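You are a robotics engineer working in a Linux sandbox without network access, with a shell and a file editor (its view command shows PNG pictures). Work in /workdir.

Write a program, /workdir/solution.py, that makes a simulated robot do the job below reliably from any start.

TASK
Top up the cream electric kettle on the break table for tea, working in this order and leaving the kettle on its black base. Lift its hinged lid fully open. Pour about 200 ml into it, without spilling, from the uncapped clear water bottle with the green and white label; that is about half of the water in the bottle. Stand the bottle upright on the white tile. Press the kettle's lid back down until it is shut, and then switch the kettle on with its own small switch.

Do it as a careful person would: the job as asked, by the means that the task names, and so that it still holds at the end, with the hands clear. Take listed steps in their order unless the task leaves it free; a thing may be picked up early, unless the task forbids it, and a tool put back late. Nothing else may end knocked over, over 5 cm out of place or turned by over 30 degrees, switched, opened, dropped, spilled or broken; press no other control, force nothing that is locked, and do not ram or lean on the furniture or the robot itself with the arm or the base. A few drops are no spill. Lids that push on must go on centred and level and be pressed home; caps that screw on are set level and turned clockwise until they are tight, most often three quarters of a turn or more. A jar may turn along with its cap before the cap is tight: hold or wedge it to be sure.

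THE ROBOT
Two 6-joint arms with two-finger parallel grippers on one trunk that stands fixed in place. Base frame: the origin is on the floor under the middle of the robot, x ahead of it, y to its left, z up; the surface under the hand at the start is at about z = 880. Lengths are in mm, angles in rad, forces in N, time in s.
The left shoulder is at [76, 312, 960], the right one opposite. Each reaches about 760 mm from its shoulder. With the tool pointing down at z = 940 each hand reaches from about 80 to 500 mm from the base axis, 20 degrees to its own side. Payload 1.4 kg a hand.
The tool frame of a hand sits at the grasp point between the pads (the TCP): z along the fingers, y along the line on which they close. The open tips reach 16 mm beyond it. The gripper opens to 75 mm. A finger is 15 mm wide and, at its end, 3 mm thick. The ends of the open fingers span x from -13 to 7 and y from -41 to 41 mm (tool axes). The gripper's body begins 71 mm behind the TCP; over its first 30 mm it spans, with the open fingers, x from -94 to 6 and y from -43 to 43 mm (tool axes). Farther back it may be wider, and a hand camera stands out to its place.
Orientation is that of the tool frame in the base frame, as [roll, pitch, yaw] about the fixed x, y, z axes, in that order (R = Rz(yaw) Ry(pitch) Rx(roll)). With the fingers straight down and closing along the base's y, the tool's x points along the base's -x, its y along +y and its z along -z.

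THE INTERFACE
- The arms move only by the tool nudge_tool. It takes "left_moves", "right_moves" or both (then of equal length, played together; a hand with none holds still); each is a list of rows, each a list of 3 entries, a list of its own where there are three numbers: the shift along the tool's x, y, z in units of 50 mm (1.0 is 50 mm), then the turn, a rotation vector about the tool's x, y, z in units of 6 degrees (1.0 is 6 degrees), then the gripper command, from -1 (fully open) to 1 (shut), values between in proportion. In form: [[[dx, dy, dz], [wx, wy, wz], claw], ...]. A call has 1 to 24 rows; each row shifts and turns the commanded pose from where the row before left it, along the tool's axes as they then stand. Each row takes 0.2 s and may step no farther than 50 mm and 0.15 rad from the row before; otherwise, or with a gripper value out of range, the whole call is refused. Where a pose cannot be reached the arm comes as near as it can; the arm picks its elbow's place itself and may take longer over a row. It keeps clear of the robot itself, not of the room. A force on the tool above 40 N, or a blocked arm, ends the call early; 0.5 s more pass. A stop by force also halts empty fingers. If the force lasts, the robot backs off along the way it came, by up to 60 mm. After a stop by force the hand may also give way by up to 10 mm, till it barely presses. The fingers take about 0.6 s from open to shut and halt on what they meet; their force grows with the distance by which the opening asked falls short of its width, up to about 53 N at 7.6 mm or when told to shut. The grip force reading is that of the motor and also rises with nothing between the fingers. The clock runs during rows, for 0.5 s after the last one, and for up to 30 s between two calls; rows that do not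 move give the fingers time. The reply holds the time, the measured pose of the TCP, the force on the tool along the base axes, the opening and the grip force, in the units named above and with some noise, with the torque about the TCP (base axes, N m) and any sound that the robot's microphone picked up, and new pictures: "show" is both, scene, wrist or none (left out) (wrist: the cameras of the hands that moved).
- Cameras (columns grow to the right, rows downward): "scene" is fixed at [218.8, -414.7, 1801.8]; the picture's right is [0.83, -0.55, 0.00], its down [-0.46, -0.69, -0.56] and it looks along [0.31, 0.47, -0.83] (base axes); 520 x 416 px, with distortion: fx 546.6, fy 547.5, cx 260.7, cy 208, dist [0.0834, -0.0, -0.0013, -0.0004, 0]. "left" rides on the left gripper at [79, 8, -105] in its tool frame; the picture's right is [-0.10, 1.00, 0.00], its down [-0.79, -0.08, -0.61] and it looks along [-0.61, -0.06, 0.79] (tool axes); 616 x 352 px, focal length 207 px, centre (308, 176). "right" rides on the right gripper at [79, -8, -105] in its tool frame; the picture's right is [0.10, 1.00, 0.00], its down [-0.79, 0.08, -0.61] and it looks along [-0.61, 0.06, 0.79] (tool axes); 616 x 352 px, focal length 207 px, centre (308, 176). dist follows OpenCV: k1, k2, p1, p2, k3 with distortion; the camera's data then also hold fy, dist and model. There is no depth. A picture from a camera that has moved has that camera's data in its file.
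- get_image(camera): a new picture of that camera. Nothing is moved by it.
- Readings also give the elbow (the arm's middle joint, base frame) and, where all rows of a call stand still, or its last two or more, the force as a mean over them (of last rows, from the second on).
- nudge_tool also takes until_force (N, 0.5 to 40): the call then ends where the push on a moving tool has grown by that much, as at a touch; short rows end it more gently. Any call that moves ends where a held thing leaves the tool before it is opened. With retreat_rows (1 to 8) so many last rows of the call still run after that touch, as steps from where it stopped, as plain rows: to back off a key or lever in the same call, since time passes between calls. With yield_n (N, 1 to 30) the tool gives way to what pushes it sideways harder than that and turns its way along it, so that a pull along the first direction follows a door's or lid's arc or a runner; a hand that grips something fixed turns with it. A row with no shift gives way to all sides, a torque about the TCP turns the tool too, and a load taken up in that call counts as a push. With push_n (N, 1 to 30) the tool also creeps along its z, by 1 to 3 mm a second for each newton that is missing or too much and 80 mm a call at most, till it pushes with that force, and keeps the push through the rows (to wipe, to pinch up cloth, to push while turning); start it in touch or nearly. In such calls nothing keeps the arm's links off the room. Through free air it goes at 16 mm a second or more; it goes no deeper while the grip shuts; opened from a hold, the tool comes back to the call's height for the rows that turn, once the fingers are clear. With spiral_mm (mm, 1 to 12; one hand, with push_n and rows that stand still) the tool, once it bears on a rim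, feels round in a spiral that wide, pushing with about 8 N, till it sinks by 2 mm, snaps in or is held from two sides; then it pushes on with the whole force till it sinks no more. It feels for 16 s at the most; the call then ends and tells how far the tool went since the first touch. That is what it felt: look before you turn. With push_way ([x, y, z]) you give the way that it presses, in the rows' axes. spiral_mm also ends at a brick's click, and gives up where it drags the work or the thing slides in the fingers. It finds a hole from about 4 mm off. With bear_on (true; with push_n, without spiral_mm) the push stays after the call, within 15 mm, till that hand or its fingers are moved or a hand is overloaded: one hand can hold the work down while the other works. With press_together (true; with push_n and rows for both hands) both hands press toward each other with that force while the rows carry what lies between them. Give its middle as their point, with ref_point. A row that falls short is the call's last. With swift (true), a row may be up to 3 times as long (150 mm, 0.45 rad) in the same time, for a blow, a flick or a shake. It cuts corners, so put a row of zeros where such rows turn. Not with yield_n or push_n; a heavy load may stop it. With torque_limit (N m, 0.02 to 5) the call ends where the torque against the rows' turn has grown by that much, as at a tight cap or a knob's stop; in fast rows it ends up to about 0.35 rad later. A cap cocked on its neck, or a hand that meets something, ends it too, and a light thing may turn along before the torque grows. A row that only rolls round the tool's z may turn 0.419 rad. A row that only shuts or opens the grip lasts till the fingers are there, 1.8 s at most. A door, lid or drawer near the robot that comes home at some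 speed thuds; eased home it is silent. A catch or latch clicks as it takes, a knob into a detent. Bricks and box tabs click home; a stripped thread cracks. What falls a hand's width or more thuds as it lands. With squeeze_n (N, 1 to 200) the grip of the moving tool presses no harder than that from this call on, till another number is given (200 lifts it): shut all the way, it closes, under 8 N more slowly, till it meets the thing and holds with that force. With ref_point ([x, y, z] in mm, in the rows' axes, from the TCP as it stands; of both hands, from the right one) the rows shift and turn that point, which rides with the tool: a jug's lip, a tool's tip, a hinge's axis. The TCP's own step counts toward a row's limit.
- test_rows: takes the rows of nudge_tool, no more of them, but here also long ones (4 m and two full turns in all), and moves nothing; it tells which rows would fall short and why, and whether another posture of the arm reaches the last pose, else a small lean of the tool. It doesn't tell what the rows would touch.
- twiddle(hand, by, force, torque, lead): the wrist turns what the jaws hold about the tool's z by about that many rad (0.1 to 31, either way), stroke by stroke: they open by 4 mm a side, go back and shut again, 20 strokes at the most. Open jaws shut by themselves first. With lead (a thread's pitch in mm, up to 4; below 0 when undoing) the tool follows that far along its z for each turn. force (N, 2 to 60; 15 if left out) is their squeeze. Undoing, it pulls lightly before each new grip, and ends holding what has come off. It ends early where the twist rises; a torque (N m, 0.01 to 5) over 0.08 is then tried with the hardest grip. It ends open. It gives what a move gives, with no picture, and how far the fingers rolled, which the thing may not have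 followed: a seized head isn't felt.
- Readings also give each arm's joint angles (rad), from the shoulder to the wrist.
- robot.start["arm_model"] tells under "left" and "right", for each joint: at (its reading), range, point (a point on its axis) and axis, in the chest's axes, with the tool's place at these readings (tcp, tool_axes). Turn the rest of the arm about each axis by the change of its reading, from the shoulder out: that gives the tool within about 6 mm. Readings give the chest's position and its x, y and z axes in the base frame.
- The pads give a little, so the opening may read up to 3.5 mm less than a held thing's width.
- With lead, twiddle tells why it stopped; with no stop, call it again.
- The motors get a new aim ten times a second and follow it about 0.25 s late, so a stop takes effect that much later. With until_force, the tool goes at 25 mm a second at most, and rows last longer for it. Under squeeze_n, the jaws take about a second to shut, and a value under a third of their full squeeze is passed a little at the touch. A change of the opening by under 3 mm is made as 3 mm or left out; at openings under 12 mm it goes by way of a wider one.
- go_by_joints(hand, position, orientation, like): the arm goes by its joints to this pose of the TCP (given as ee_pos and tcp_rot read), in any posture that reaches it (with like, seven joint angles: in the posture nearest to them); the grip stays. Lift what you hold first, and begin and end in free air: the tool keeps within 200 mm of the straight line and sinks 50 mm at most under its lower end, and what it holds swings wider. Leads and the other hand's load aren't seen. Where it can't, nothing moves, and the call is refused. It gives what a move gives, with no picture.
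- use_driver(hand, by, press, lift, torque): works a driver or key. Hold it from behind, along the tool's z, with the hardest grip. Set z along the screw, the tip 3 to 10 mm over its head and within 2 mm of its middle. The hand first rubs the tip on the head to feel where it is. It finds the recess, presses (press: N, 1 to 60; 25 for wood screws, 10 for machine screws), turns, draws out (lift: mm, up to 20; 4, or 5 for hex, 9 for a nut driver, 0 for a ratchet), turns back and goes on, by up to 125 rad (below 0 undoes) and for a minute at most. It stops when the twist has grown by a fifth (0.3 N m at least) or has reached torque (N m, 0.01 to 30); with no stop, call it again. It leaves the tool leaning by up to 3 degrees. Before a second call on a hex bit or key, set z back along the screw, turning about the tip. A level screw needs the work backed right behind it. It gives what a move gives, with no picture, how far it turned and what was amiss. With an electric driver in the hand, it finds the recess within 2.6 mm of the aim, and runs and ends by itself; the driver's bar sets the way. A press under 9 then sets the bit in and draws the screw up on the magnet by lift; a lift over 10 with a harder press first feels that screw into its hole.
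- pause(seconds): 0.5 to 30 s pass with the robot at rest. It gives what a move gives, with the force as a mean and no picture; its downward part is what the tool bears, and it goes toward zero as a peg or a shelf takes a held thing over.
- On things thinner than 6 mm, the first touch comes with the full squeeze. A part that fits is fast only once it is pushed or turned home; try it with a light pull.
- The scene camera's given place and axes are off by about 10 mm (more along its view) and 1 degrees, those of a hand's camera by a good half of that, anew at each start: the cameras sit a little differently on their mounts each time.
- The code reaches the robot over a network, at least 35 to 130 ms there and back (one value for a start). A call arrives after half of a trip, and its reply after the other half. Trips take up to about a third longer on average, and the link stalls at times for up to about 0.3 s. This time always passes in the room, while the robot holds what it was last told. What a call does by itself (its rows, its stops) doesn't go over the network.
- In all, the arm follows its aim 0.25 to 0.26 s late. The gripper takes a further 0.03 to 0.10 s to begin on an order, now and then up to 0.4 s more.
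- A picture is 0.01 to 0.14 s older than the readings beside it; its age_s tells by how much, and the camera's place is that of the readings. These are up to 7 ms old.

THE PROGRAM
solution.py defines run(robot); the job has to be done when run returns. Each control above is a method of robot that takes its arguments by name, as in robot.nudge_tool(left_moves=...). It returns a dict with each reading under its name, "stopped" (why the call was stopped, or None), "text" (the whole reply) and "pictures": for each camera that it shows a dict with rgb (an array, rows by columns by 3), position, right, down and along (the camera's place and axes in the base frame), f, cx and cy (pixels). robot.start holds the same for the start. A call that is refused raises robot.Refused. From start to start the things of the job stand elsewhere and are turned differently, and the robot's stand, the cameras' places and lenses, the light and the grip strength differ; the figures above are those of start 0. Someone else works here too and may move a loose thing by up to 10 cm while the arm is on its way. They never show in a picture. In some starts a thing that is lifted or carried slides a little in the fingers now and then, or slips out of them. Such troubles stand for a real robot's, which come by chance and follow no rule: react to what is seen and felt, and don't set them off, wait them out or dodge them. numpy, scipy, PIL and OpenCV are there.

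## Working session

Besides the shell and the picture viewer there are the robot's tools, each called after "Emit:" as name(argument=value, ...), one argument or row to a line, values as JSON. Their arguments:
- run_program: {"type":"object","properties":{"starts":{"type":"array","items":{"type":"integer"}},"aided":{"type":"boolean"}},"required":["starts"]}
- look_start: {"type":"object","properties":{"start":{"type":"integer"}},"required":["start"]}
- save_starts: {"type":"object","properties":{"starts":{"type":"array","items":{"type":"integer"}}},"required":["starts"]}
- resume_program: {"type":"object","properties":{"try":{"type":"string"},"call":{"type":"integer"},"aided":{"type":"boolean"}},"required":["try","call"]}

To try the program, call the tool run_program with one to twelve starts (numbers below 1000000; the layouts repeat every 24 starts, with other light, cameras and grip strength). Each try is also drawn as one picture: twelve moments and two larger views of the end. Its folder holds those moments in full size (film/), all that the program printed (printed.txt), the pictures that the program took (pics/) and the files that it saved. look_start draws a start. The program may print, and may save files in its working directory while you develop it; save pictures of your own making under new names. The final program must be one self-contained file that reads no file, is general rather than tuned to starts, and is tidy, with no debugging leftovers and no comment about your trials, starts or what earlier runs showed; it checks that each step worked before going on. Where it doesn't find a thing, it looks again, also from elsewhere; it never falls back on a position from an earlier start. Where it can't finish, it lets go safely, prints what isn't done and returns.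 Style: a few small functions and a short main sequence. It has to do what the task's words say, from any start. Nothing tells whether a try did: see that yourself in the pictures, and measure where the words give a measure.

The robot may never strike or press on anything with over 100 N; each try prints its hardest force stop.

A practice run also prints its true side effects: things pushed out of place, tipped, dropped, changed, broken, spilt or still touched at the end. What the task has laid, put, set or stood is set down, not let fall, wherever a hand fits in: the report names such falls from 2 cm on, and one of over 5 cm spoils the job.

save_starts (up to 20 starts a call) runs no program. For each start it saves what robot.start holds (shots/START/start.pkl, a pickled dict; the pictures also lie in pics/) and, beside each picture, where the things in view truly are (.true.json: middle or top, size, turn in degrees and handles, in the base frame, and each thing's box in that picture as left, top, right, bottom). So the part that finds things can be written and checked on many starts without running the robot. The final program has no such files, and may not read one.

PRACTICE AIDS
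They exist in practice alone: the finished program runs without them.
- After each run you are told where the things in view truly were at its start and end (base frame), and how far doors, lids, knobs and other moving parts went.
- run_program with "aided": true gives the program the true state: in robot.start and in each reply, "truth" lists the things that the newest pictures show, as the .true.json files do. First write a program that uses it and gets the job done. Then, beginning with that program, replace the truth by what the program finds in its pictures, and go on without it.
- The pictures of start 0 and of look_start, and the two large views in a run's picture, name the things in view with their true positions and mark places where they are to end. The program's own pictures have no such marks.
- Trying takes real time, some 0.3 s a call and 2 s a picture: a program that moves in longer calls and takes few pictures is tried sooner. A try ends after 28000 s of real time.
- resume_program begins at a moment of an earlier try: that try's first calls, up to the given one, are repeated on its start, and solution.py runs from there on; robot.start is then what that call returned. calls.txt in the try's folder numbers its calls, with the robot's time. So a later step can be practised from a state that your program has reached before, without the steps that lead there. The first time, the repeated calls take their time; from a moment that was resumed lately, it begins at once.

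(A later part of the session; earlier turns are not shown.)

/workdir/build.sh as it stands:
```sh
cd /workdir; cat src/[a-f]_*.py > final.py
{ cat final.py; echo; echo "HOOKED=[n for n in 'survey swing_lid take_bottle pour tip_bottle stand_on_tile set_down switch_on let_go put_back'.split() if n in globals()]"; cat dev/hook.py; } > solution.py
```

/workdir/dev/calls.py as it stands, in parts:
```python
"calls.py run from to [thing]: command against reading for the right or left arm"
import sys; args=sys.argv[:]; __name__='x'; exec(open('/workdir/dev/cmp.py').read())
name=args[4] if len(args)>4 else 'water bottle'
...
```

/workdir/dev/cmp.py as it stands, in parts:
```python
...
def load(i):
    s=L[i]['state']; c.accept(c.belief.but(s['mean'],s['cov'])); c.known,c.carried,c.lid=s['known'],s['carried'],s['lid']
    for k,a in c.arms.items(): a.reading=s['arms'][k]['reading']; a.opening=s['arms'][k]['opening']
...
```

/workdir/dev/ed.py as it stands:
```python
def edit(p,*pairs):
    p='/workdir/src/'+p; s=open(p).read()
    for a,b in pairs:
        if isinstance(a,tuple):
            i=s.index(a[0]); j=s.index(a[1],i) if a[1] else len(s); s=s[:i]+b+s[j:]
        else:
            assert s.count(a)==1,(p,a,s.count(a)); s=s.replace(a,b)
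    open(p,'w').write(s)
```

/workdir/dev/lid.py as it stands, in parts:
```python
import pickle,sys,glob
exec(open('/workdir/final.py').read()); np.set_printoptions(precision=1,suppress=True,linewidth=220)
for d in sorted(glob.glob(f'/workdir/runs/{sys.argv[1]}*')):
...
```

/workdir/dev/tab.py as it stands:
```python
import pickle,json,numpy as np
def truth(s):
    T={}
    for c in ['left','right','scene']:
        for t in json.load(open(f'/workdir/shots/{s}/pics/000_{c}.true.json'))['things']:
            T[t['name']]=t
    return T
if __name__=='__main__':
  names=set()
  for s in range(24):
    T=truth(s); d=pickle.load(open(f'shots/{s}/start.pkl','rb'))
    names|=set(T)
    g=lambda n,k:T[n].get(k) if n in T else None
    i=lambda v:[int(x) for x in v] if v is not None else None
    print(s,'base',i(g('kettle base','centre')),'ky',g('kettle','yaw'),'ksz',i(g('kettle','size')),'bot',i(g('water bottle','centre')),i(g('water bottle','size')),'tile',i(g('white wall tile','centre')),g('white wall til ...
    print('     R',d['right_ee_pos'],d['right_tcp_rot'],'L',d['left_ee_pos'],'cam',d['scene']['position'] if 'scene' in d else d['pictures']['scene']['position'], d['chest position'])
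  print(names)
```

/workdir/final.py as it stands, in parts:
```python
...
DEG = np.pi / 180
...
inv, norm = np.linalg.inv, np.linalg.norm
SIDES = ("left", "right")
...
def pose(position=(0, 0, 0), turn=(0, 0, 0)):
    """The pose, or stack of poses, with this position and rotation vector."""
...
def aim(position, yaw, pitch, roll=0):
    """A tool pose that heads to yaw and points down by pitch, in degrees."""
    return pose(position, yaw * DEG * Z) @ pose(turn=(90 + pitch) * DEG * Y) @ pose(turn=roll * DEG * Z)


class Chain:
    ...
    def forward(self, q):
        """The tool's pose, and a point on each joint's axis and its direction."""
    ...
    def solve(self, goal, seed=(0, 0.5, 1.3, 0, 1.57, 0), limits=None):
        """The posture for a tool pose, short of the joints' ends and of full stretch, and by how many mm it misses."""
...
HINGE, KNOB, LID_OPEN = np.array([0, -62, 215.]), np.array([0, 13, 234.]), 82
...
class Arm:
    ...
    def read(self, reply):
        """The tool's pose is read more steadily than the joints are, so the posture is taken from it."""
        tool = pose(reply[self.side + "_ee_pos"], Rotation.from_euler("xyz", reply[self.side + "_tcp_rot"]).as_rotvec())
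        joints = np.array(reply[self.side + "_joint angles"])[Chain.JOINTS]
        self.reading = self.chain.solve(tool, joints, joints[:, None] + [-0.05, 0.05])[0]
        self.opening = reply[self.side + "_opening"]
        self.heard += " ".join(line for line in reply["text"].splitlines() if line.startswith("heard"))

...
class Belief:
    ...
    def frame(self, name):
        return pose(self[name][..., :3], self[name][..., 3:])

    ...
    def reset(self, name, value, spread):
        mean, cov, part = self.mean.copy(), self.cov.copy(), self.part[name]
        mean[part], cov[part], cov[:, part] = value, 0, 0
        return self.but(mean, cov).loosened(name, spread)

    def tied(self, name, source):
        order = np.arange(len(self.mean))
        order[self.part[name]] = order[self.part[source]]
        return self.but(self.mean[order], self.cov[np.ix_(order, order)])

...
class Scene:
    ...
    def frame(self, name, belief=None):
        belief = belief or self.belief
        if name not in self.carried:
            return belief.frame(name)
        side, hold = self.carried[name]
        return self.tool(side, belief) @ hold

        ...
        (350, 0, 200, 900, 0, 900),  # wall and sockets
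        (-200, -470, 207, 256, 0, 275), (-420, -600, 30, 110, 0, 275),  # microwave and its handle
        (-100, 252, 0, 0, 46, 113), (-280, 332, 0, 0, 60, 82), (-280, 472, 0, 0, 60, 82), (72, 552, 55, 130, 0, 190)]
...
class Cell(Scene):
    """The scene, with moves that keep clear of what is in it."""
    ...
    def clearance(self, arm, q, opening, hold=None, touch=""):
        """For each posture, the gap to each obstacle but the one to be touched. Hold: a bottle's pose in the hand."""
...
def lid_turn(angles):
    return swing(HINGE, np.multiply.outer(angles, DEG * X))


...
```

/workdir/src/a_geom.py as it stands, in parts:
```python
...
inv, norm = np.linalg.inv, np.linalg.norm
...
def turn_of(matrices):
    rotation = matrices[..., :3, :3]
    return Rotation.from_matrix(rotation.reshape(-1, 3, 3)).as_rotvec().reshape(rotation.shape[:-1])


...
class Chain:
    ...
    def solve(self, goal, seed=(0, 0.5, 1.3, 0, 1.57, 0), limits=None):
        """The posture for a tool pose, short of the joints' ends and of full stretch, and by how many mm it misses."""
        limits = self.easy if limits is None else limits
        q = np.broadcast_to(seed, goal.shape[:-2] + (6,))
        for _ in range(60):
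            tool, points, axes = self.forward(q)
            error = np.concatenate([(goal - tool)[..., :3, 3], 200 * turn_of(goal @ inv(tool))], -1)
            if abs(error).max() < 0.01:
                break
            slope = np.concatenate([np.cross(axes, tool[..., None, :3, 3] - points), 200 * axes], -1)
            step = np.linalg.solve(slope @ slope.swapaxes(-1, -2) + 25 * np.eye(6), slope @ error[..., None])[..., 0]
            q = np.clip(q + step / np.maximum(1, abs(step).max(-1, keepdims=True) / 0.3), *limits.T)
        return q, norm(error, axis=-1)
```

View /workdir/runs/018_start10/film.png

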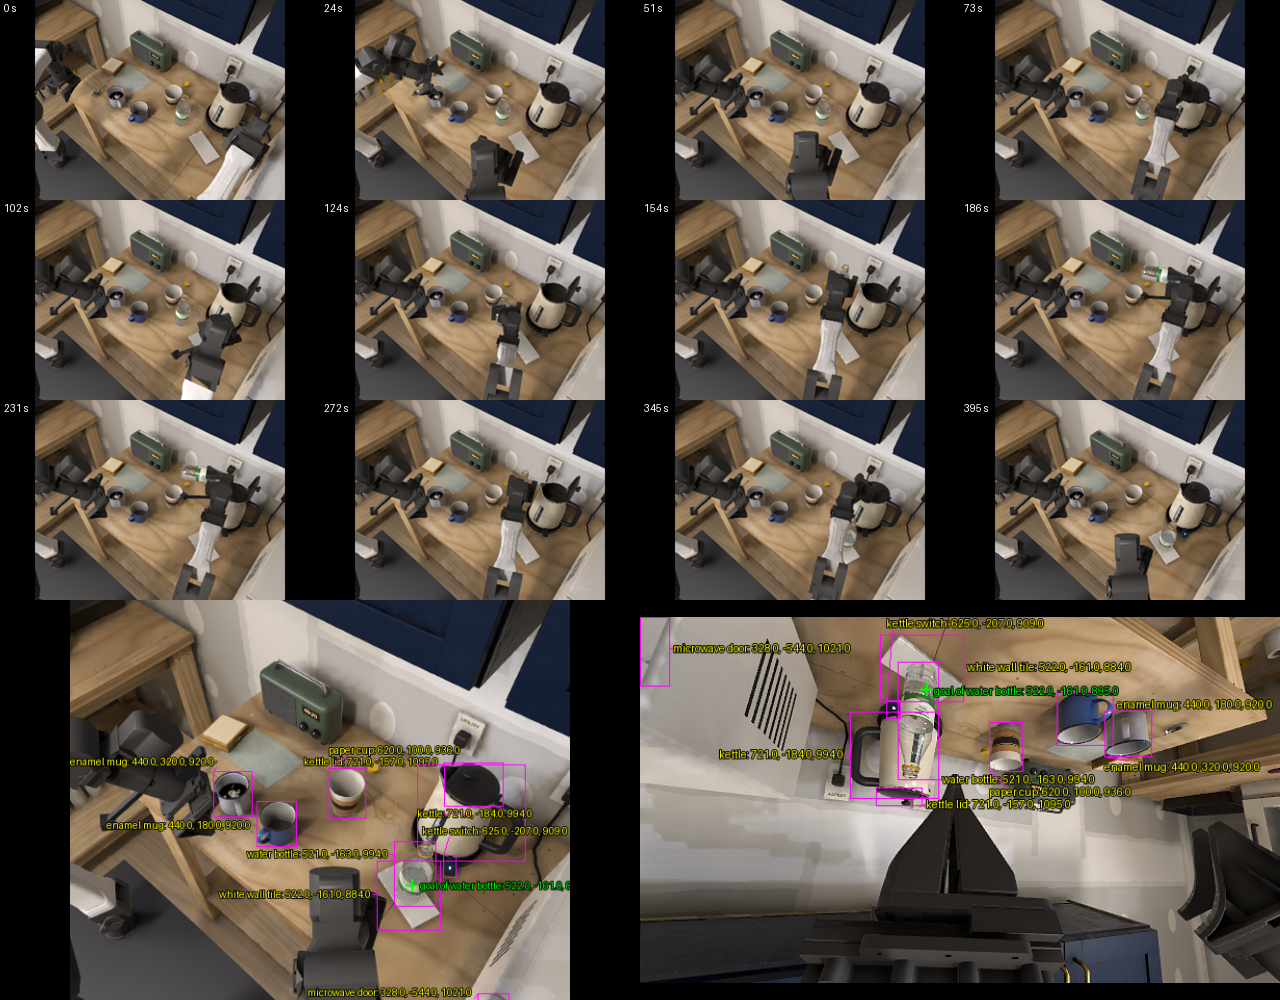

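```bash
cd /workdir; export OMP_NUM_THREADS=1 OPENBLAS_NUM_THREADS=1; cat > /tmp/s7.py <<'E'
import pickle,sys; sys.path.insert(0,'/workdir/dev')
from tab import truth
exec(open('/workdir/final.py').read()); np.set_printoptions(precision=2,suppress=True,linewidth=200)
R=type('R',(),{})(); R.start=pickle.load(open('/workdir/shots/7/start.pkl','rb')); c=Cell(R); T=truth(7); k=T['kettle']['centre']; t=T['white wall tile']
print({n:(v['centre'],v.get('yaw')) for n,v in T.items() if n in('kettle','water bottle','white wall tile','microwave')})
c.belief=c.belief.reset('kettle',[k[0],k[1]+31,880,0,0,0],[0]*6).tied('room','kettle').reset('bottle',[*T['water bottle']['centre'][:2],880,0,0,0],[0]*6).reset('tile',[*t['centre'][:2],880,0,0,t['yaw']*DEG],[0]*6); c.known={'kettle','bottle','tile'}
for s,a in c.arms.items(): a.reading=a.chain.solve(aim((270,170 if s=='left' else -170,1185),-30 if s=='left' else 17,49))[0]
a=c.arms['left']; ch=a.chain
if __name__=='__main__':
  print(ch.limits.T); tl,p,ax=ch.forward(np.zeros(6)); print(p,tl[:3,3])
  for q2 in (0.45,0.35,0.25,0.1,0): print(q2,norm(np.subtract(*ch.forward(np.array([0,0,q2,0,1.57,0]))[1][[3,1]])))
  for side in SIDES:
   a=c.arms[side]; ch=a.chain
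   for ang in (0,30,60,76,82):
    o=[]
    for short in (0,8,14):
      G=list(product(range(-50,60,5),(-14,-10,-7,-2,3,8,20,35)))
      P=c.frame('kettle')@lid_turn(ang)@np.array([aim(KNOB,y,p)@pose(-short*Z) for y,p in G]); lim=ch.easy.copy(); lim[2,0]=0.3
      q,m=ch.solve(P,limits=lim); room=c.clearance(a,q,44,touch='lid').min(1); sc=m-20*q[:,2].clip(0,1)+np.maximum(3-room,0); b=sc.argmin(); o.append(f"{G[b]} miss {m[b]:.0f} q2 {q[b,2]:.2f} room {room[b]:.0f}")
    print(side,ang,' | '.join(o))
E
python3 /tmp/s7.py
```

```text
{'water bottle': ([554.0, 143.0, 986.0], 84.0), 'kettle': ([720.0, 17.0, 994.0], -90.0), 'white wall tile': ([412.0, 42.0, 884.0], 166.0)}
[[-2.58 -1.54  0.03 -1.54  0.03 -2.06]
 [ 3.02  2.06  3.05  1.54  3.11  2.06]]
[[  60.    300.    919.  ]
 [  79.96  300.01  959.9 ]
 [  79.99  299.94 1223.88]
 [  19.96  299.95 1468.92]
 [ -19.49  299.96 1542.97]
 [  19.96  264.72 1542.96]] [  64.    133.69 1542.95]
0.45 513.4284441495369
0.35 515.4858977065585
0.25 516.2555711071484
0.1 514.9921614716682
0 512.5410167712477
left 0 (-20, -7) miss 0 q2 1.10 room 7 | (-10, -2) miss 0 q2 1.04 room 13 | (5, -10) miss 0 q2 1.08 room 5
left 30 (-5, -14) miss 0 q2 0.87 room 14 | (-5, -14) miss 0 q2 0.96 room 21 | (-10, -14) miss 0 q2 1.02 room 26
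left 60 (5, -14) miss 0 q2 0.33 room 20 | (5, -14) miss 0 q2 0.59 room 25 | (5, -14) miss 0 q2 0.70 room 29
left 76 (5, -14) miss 19 q2 0.30 room 29 | (10, -14) miss 0 q2 0.33 room 27 | (10, -14) miss 0 q2 0.55 room 28
left 82 (20, -14) miss 34 q2 0.30 room 13 | (20, -10) miss 25 q2 0.30 room 18 | (15, -14) miss 0 q2 0.51 room 23
right 0 (15, -14) miss 0 q2 0.44 room -13 | (10, -14) miss 0 q2 0.51 room -4 | (10, -14) miss 0 q2 0.64 room -2
right 30 (15, -14) miss 0 q2 0.55 room -15 | (10, -14) miss 0 q2 0.58 room -9 | (5, -14) miss 0 q2 0.51 room -1
right 60 (5, -14) miss 0 q2 0.47 room -18 | (0, -14) miss 0 q2 0.30 room -10 | (0, -14) miss 0 q2 0.50 room -14
right 76 (0, -14) miss 0 q2 0.43 room -26 | (10, -7) miss 0 q2 0.92 room -31 | (5, -7) miss 0 q2 0.89 room -25
right 82 (30, -14) miss 0 q2 0.69 room -32 | (5, -7) miss 0 q2 0.88 room -28 | (5, -10) miss 0 q2 0.91 room -24
```

View /workdir/shots/7/pics/000_scene.png

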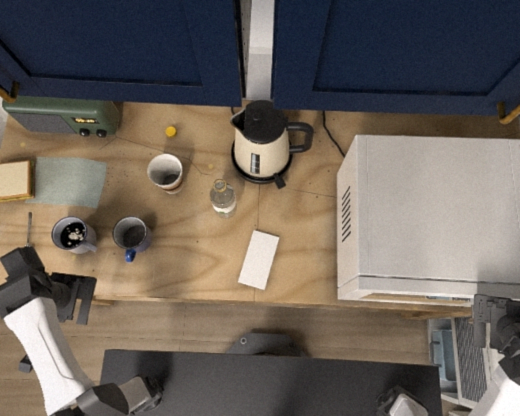

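```bash
cd /workdir; export OMP_NUM_THREADS=1 OPENBLAS_NUM_THREADS=1; cat > /tmp/s7b.py <<'E'
__name__='x'; exec(open('/tmp/s7.py').read())
for short,up in ((8,2),(10,2),(12,2)):
  for pitch in (-9,-12,-15):
    o=[]
    for yaw in (5,10,15,20,25):
        P=c.frame('kettle')@lid_turn(np.array([0,40,78,82,87]))@(aim(KNOB+up*Z,yaw,pitch)@pose(-short*Z))
        q,m=ch.solve(P); q,m=ch.solve(P,q); q,m=ch.solve(P,q); room=c.clearance(a,q,44,touch='lid').min(1)
        o.append(f"y{yaw}: m {m[2]:.0f},{m[3]:.0f},{m[4]:.0f} q2 {q[0,2]:.2f},{q[2,2]:.2f},{q[3,2]:.2f} r{room.min():.0f}")
    print(short,pitch,' | '.join(o))
P=c.frame('kettle')@lid_turn(np.array([0,40,78,82,87]))@(aim(KNOB+2*Z,15,-12)@pose(-12*Z)); print(ch.solve(P))
E
python3 /tmp/s7b.py
```

```text
{'water bottle': ([554.0, 143.0, 986.0], 84.0), 'kettle': ([720.0, 17.0, 994.0], -90.0), 'white wall tile': ([412.0, 42.0, 884.0], 166.0)}
8 -9 y5: m 117,146,154 q2 1.00,0.45,0.45 r-18 | y10: m 128,113,20 q2 0.91,0.45,0.45 r-20 | y15: m 160,154,53 q2 0.78,0.54,0.47 r-17 | y20: m 153,49,19 q2 0.59,0.45,0.45 r-30 | y25: m 129,121,21 q2 0.45,0.45,0.45 r-57
8 -12 y5: m 17,127,69 q2 1.04,0.45,0.45 r-20 | y10: m 98,60,157 q2 0.95,0.45,0.45 r-17 | y15: m 52,141,54 q2 0.83,0.45,0.60 r-21 | y20: m 10,154,117 q2 0.65,0.45,0.63 r-28 | y25: m 145,121,166 q2 0.45,0.45,0.45 r-57
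8 -15 y5: m 95,49,35 q2 1.07,0.46,0.45 r-19 | y10: m 33,69,88 q2 0.98,0.45,0.45 r-3 | y15: m 30,39,17 q2 0.86,0.45,0.45 r-20 | y20: m 82,5,5 q2 0.69,0.45,0.45 r-25 | y25: m 61,94,95 q2 0.45,0.45,0.45 r-52
10 -9 y5: m 38,20,76 q2 1.02,0.45,0.45 r-20 | y10: m 130,142,115 q2 0.93,0.45,0.45 r-20 | y15: m 47,158,94 q2 0.80,0.45,0.57 r-18 | y20: m 91,89,93 q2 0.62,0.45,0.45 r-39 | y25: m 126,183,142 q2 0.45,0.45,0.54 r-57
10 -12 y5: m 118,128,15 q2 1.06,0.45,0.45 r-18 | y10: m 95,73,11 q2 0.97,0.45,0.45 r-17 | y15: m 102,82,38 q2 0.85,0.47,0.45 r-19 | y20: m 46,105,117 q2 0.68,0.45,0.45 r-24 | y25: m 125,17,157 q2 0.45,0.45,0.45 r-23
10 -15 y5: m 43,92,87 q2 1.09,0.45,0.45 r-13 | y10: m 10,30,71 q2 1.00,0.45,0.45 r-1 | y15: m 7,19,30 q2 0.88,0.45,0.45 r-3 | y20: m 36,37,38 q2 0.71,0.45,0.45 r-4 | y25: m 137,10,10 q2 0.45,0.59,0.45 r-53
12 -9 y5: m 163,163,157 q2 1.04,0.55,0.48 r7 | y10: m 116,17,138 q2 0.95,0.45,0.45 r-21 | y15: m 19,141,37 q2 0.82,0.45,0.51 r-17 | y20: m 84,39,161 q2 0.64,0.45,0.45 r-29 | y25: m 22,151,32 q2 0.45,0.45,0.45 r-41
12 -12 y5: m 86,119,88 q2 1.08,0.45,0.45 r-18 | y10: m 77,103,53 q2 0.99,0.45,0.48 r-17 | y15: m 70,87,90 q2 0.87,0.45,0.45 r3 | y20: m 83,118,39 q2 0.70,0.45,0.53 r-21 | y25: m 153,98,13 q2 0.45,0.56,0.45 r-27
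12 -15 y5: m 24,66,122 q2 1.10,0.45,0.45 r-0 | y10: m 0,6,31 q2 1.02,0.49,0.45 r-1 | y15: m 0,0,6 q2 0.90,0.50,0.47 r-1 | y20: m 15,17,17 q2 0.73,0.45,0.45 r-2 | y25: m 21,6,9 q2 0.45,0.45,0.45 r-27
(array([[ 0.54,  0.97,  0.87, -0.57,  2.35, -0.21],
       [ 0.57,  1.09,  0.63, -0.55,  2.17, -0.95],
       [ 0.61,  1.2 ,  0.45, -0.37,  2.  , -1.55],
       [ 0.61,  1.19,  0.45, -0.37,  1.98, -1.61],
       [ 0.61,  1.2 ,  0.45, -0.35,  1.97, -1.69]]), array([ 0.  ,  0.  , 70.08, 87.3 , 90.81]))
```

```bash
cd /workdir; export OMP_NUM_THREADS=1 OPENBLAS_NUM_THREADS=1; python3 - <<'E'
import sys; sys.path.insert(0,'/workdir/dev')
from ed import edit
edit('a_geom.py',(('        limits = self.easy if','        return q, norm'),'''        low, high = (self.easy if limits is None else limits).T
        q = np.broadcast_to(seed, goal.shape[:-2] + (6,))
        for _ in range(60):
            tool, points, axes = self.forward(q)
            error = np.concatenate([(goal - tool)[..., :3, 3], 200 * turn_of(goal @ inv(tool))], -1)[..., None]
            if abs(error).max() < 0.01:
                break
            slope = np.concatenate([np.cross(axes, tool[..., None, :3, 3] - points), 200 * axes], -1)
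            damping = (25 + (error ** 2).sum(-2, keepdims=True) / 2) * np.eye(6)
            for _ in range(2):
                step = np.linalg.solve(slope @ slope.swapaxes(-1, -2) + damping, slope @ error)[..., 0]
                slope = slope * ~((q <= low) & (step < 0) | (q >= high) & (step > 0))[..., None]
            q = np.clip(q + step / np.maximum(1, abs(step).max(-1, keepdims=True) / 0.3), low, high)
'''),('return q, norm(error, axis=-1)','return q, norm(error[..., 0], axis=-1)'))
E
sh build.sh; python3 /tmp/s7b.py | cut -c1-220
```

```text
{'water bottle': ([554.0, 143.0, 986.0], 84.0), 'kettle': ([720.0, 17.0, 994.0], -90.0), 'white wall tile': ([412.0, 42.0, 884.0], 166.0)}
8 -9 y5: m 15,16,18 q2 1.00,0.45,0.45 r6 | y10: m 12,14,15 q2 0.91,0.45,0.45 r6 | y15: m 12,13,13 q2 0.78,0.45,0.45 r6 | y20: m 14,14,14 q2 0.59,0.45,0.45 r5 | y25: m 18,18,17 q2 0.45,0.45,0.45 r4
8 -12 y5: m 10,11,14 q2 1.04,0.45,0.45 r2 | y10: m 7,8,10 q2 0.95,0.45,0.45 r2 | y15: m 7,8,8 q2 0.83,0.45,0.45 r1 | y20: m 9,9,9 q2 0.65,0.45,0.45 r-0 | y25: m 13,13,12 q2 0.45,0.45,0.45 r0
8 -15 y5: m 5,7,9 q2 1.07,0.45,0.45 r-2 | y10: m 2,4,5 q2 0.98,0.45,0.45 r-3 | y15: m 2,3,4 q2 0.86,0.45,0.45 r-4 | y20: m 4,4,4 q2 0.69,0.45,0.45 r-6 | y25: m 8,8,7 q2 0.45,0.45,0.45 r-5
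10 -9 y5: m 13,15,17 q2 1.02,0.45,0.45 r6 | y10: m 11,12,13 q2 0.93,0.45,0.45 r6 | y15: m 11,11,12 q2 0.80,0.45,0.45 r6 | y20: m 13,13,13 q2 0.62,0.45,0.45 r6 | y25: m 17,16,15 q2 0.45,0.45,0.45 r4
10 -12 y5: m 8,10,12 q2 1.06,0.45,0.45 r3 | y10: m 6,7,8 q2 0.97,0.45,0.45 r2 | y15: m 5,6,7 q2 0.85,0.45,0.45 r2 | y20: m 7,8,8 q2 0.68,0.45,0.45 r2 | y25: m 12,11,10 q2 0.45,0.45,0.45 r1
10 -15 y5: m 3,5,8 q2 1.09,0.45,0.45 r-1 | y10: m 1,2,4 q2 1.00,0.45,0.45 r-1 | y15: m 0,1,2 q2 0.88,0.45,0.45 r-3 | y20: m 3,3,3 q2 0.71,0.45,0.45 r-4 | y25: m 7,6,6 q2 0.45,0.45,0.45 r-4
12 -9 y5: m 12,13,15 q2 1.04,0.45,0.45 r7 | y10: m 9,10,12 q2 0.95,0.45,0.45 r7 | y15: m 9,10,10 q2 0.82,0.45,0.45 r6 | y20: m 11,11,11 q2 0.64,0.45,0.45 r6 | y25: m 15,15,14 q2 0.45,0.45,0.45 r5
12 -12 y5: m 6,8,11 q2 1.08,0.45,0.45 r3 | y10: m 4,5,7 q2 0.99,0.45,0.45 r3 | y15: m 4,4,5 q2 0.87,0.45,0.45 r3 | y20: m 6,6,6 q2 0.70,0.45,0.45 r2 | y25: m 10,10,9 q2 0.45,0.45,0.45 r2
12 -15 y5: m 2,4,6 q2 1.10,0.45,0.45 r-0 | y10: m 0,0,2 q2 1.02,0.49,0.45 r-1 | y15: m 0,0,0 q2 0.90,0.50,0.47 r-1 | y20: m 1,1,1 q2 0.73,0.45,0.45 r-2 | y25: m 5,5,4 q2 0.45,0.45,0.45 r-3
(array([[ 0.54,  0.97,  0.87, -0.57,  2.35, -0.21],
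       [ 0.57,  1.09,  0.63, -0.55,  2.17, -0.95],
       [ 0.6 ,  1.19,  0.45, -0.39,  1.99, -1.55],
       [ 0.61,  1.19,  0.45, -0.38,  1.97, -1.61],
       [ 0.61,  1.19,  0.45, -0.36,  1.95, -1.69]]), array([0.  , 0.  , 3.73, 4.41, 5.17]))
```

```bash
cd /workdir; ls; cat build.sh; wc -l src/*.py; cat src/a_geom.py src/b_shapes.py
```

```text
build.sh
dev
final.py
pics
runs
shots
solution.py
src
start0
v
cd /workdir; cat src/[a-f]_*.py > final.py
{ cat final.py; echo; echo "HOOKED=[n for n in 'survey swing_lid take_bottle pour tip_bottle stand_on_tile set_down switch_on let_go put_back'.split() if n in globals()]"; cat dev/hook.py; } > solution.py
  103 src/a_geom.py
  113 src/b_shapes.py
  137 src/c_arm.py
  296 src/d_see.py
   91 src/e_plan.py
  392 src/f_task.py
 1132 total
"""Top up the kettle: open its lid, pour 200 ml from the bottle, stand the bottle
on the tile, shut the lid and switch the kettle on.

Lengths are in mm, angles in rad, forces in N; poses are 4 x 4 matrices. Outlines of
the things are fitted to the hand cameras' pictures, which also calibrates the arms.
"""
from collections import namedtuple
from copy import copy
from itertools import product

import cv2
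import numpy as np
from scipy.interpolate import interp1d
from scipy.spatial.transform import Rotation

DEG = np.pi / 180
X, Y, Z = np.eye(3)
inv, norm = np.linalg.inv, np.linalg.norm

SIDES = ("left", "right")
TABLE = 880.0
GRAM = 9.81e-3


class Trouble(Exception):
    """A step did not work."""


# ---------------------------------------------------------------- geometry

def pose(position=(0, 0, 0), turn=(0, 0, 0)):
    """The pose, or stack of poses, with this position and rotation vector."""
    position, turn = np.broadcast_arrays(position, turn)
    out = np.tile(np.eye(4), position.shape[:-1] + (1, 1))
    matrices = Rotation.from_rotvec(np.array(turn, float).reshape(-1, 3)).as_matrix()
    out[..., :3, :3], out[..., :3, 3] = matrices.reshape(position.shape + (3,)), position
    return out


def place(frame, points):
    return np.asarray(points) @ frame[..., :3, :3].swapaxes(-1, -2) + frame[..., None, :3, 3]


def turn_of(matrices):
    rotation = matrices[..., :3, :3]
    return Rotation.from_matrix(rotation.reshape(-1, 3, 3)).as_rotvec().reshape(rotation.shape[:-1])


def swing(point, turn):
    """A rotation about an axis through the point."""
    return pose(point, turn) @ pose(-np.asarray(point))


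def aim(position, yaw, pitch, roll=0):
    """A tool pose that heads to yaw and points down by pitch, in degrees."""
    return pose(position, yaw * DEG * Z) @ pose(turn=(90 + pitch) * DEG * Y) @ pose(turn=roll * DEG * Z)


class Chain:
    """The kinematics of one arm. Every method also takes stacks of postures or poses."""
    JOINTS = [0, 1, 3, 4, 5, 6]

    def __init__(self, model, chest):
        self.at, self.limits, points, axes = (np.array(model[key], float)[self.JOINTS]
                                              for key in ("at", "range", "point", "axis"))
        self.easy = self.limits + [0.06, -0.06]
        self.easy[2, 0] = 0.45
        self.points, self.axes = points + chest, axes / norm(axes, axis=1, keepdims=True)
        self.twists = np.zeros((6, 4, 4))
        self.twists[:, :3, :3] = np.cross(np.eye(3), self.axes[:, None])
        self.twists[:, :3, 3] = np.cross(self.points, self.axes)
        self.home = pose(np.add(model["tcp"], chest),
                         Rotation.from_matrix(np.transpose(model["tool_axes"])).as_rotvec())

    def forward(self, q):
        """The tool's pose, and a point on each joint's axis and its direction."""
        angle = (q - self.at)[..., None, None]
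        links = np.eye(4) + np.sin(angle) * self.twists + (1 - np.cos(angle)) * (self.twists @ self.twists)
        for i in range(1, 6):
            links[..., i, :, :] = links[..., i - 1, :, :] @ links[..., i, :, :]
        points = place(links, self.points[:, None])[..., 0, :]
        axes = (links[..., :3, :3] @ self.axes[..., None])[..., 0]
        return links[..., 5, :, :] @ self.home, points, axes

    def tool(self, q):
        return self.forward(q)[0]

    def solve(self, goal, seed=(0, 0.5, 1.3, 0, 1.57, 0), limits=None):
        """The posture for a tool pose, short of the joints' ends and of full stretch, and by how many mm it misses."""
        low, high = (self.easy if limits is None else limits).T
        q = np.broadcast_to(seed, goal.shape[:-2] + (6,))
        for _ in range(60):
            tool, points, axes = self.forward(q)
            error = np.concatenate([(goal - tool)[..., :3, 3], 200 * turn_of(goal @ inv(tool))], -1)[..., None]
            if abs(error).max() < 0.01:
                break
            slope = np.concatenate([np.cross(axes, tool[..., None, :3, 3] - points), 200 * axes], -1)
            damping = (25 + (error ** 2).sum(-2, keepdims=True) / 2) * np.eye(6)
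            for _ in range(2):
                step = np.linalg.solve(slope @ slope.swapaxes(-1, -2) + damping, slope @ error)[..., 0]
                slope = slope * ~((q <= low) & (step < 0) | (q >= high) & (step > 0))[..., None]
            q = np.clip(q + step / np.maximum(1, abs(step).max(-1, keepdims=True) / 0.3), low, high)
        return q, norm(error[..., 0], axis=-1)


# ---------------------------------------------------------------- what things look like

# Colours are given as brightness and yellowness.
BLACK, DARK, CREAM, WHITE, CLEAR, YELLOW = (35, 0), (80, 5), (190, 45), (215, 10), (150, 30), (150, 170)
WALL, WOOD = (175, 10), (145, 85)

HINGE, KNOB, LID_OPEN = np.array([0, -62, 215.]), np.array([0, 13, 234.]), 82
SWITCH, SWITCH_LAMP = np.array([-99, -57, 42.]), np.array([-92, -53, 34.])
BOTTLE_TOP, TILE_TOP = 213, 8
GRIP_HEIGHT = 110
GRIP = aim((6, 0, GRIP_HEIGHT), 0, 8)  # the tool's pose on the bottle
LABEL = np.array([(-32 * np.cos(a), 32 * np.sin(a), z) for z in np.arange(58, 118, 1.5) for a in np.linspace(-0.9, 0.9, 19)])


def loft(loops, colours, backdrop, frame=np.eye(4)):
    """Four-sided faces between loops of points, with a colour for each band of faces."""
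    loops = place(frame, loops)
    bands, count = len(loops) - 1, loops.shape[1]
    ahead = np.roll(loops, -1, 1)
    corners = np.stack([loops[:-1], ahead[:-1], ahead[1:], loops[1:]], 2).reshape(-1, 4, 3)
    index = np.arange(bands * count).reshape(bands, count)
    below, beside = np.vstack([index[:1], index[:-1]]), np.roll(index, 1, 1)
    tint = np.broadcast_to(colours, (bands, 2)).repeat(count, 0) - backdrop
    return corners, np.stack([below, beside], -1).reshape(-1, 2), tint


def lathe(profile, colours, backdrop, frame=np.eye(4), count=40):
    angles = np.arange(count) * 2 * np.pi / count
    loops = [np.c_[r * np.cos(angles), r * np.sin(angles), np.full(count, z)] for r, z in profile]
    return loft(loops, colours, backdrop, frame)


def block(sections, colour, backdrop, frame=np.eye(4)):
    """A closed solid through rectangles (x from, x to, y from, y to, z)."""
    loops = np.array([[(a, c, z), (b, c, z), (b, d, z), (a, d, z)] for a, b, c, d, z in sections], float)
    ends = loops[[0, -1]].mean(1, keepdims=True).repeat(4, 1)
    return loft(np.vstack([ends[:1], loops, ends[1:]]), colour, backdrop, frame)


def tube(path, radius, colour, backdrop):
    """A bar along a path of (y, z) points."""
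    path, angles = np.c_[np.zeros(len(path)), path], np.arange(16)[:, None] * np.pi / 8
    across = np.cross(np.gradient(path, axis=0), X)
    across /= norm(across, axis=1, keepdims=True)
    return loft(path[:, None] + radius * (np.cos(angles) * X + np.sin(angles) * across[:, None]), colour, backdrop)


class Shape:
    """The faces of a thing, in its own frame."""

    def __init__(self, *parts):
        first = np.cumsum([0] + [len(part[0]) for part in parts])
        self.corners = np.vstack([part[0] for part in parts])
        self.neighbours = np.vstack([part[1] + offset for part, offset in zip(parts, first)])
        self.tint = np.vstack([part[2] for part in parts])
        self.middles = self.corners.mean(1)
        self.normals = np.cross(self.corners[:, 2] - self.corners[:, 0], self.corners[:, 3] - self.corners[:, 1])

    def facing(self, eye):
        return (self.normals * (eye - self.middles)).sum(1) > 0

    def outline(self, eye, spacing):
        """Points on the edges seen from the eye, each edge's direction and the change of colour across it."""
        shown = self.tint * self.facing(eye)[:, None]
        contrast = shown[:, None] - shown[self.neighbours]
        face, side = np.nonzero(contrast.any(-1))
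        start = self.corners[face, 3 * side]
        span = self.corners[face, 1 - side] - start
        length = norm(span, axis=1)
        run = np.cumsum(length)
        marks = np.arange(spacing / 2, length.sum() - 1e-6, spacing)
        edge = np.searchsorted(run, marks)
        way = span[edge] / length[edge, None]
        return start[edge] + span[edge] - way * (run[edge] - marks)[:, None], way, contrast[face, side][edge]


def lid_parts(angle):
    turned = swing(HINGE, angle * DEG * X)
    return (lathe([(0, 210.5), (58, 210.5), (58, 216.2), (40, 220.3), (0, 222.4)], BLACK, WALL, turned),
            lathe([(5, 222), (5, 232), (11, 234), (11, 239.4), (7, 240.8), (0, 240.8)], BLACK, WALL,
                  turned @ pose(KNOB * Y), 16))


def kettle_shape(lid_angle):
    """The kettle on its base, with its handle toward -y."""
    body = [(79.5, 31.4), (76.9, 57), (74.2, 82), (71.4, 108), (68.5, 133), (65.5, 159), (62.3, 184), (59, 210.4)]
    handle = [(-59, 193.5), (-80, 193.5), (-97, 193.5), (-110, 190.5), (-119, 181), (-122.4, 168), (-125, 120),
              (-127.3, 87), (-124, 74), (-116, 64), (-104, 58), (-76, 50.5)]
    gauge = [[(-x, 27.5, z), (-x - 5, 3.5, z)] for x, z in ((73.3, 48), (69.2, 84), (64.8, 121), (60.2, 157.5))]
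    return Shape(lathe([(0, 0), (89.5, 0), (89.5, 22), (79.5, 22), *body, (0, 210.4)],
                       [BLACK] * 4 + [CREAM] * 7 + [BLACK], WALL),
                 tube(handle, 11, BLACK, WALL), loft(gauge, DARK, CREAM), *lid_parts(lid_angle))


def bottle_shape():
    profile = [(0, 0), (28, 0), (31.3, 6), (31.3, 35), (32, 63), (32, 68), (32, 88), (32, 111),
               (32, 128.5), (25.8, 152), (19.4, 170), (15, 188), (15, 197.5), (15.4, 203), (15, BOTTLE_TOP)]
    colours = [CLEAR] * 4 + [DARK, WHITE, WHITE] + [CLEAR] * 5 + [YELLOW, CLEAR]
    return Shape(lathe(profile, colours, WOOD, count=24))


def tile_shape():
    return Shape(block([(-75, 75, -37.5, 37.5, z) for z in (0, TILE_TOP)], WHITE, WOOD))


def hand_shapes(opening):
    sections, half = [(-47, 5.7, 20.9, -45), (-26.4, 5.4, 7.4, -12), (-6.5, 5.4, 2.6, 14.8)], max(opening / 2 + 30, 45)
    fingers = [block([(a, b, *sorted([side * opening / 2, side * (opening / 2 + thick)]), z)
                      for a, b, thick, z in sections], BLACK, WALL) for side in (-1, 1)]
    palm = block([(-94, 7, -half, half, z) for z in (-120, -70, -44)], BLACK, WALL)
    return {"fingers": Shape(*fingers), "palm": Shape(palm)}
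```

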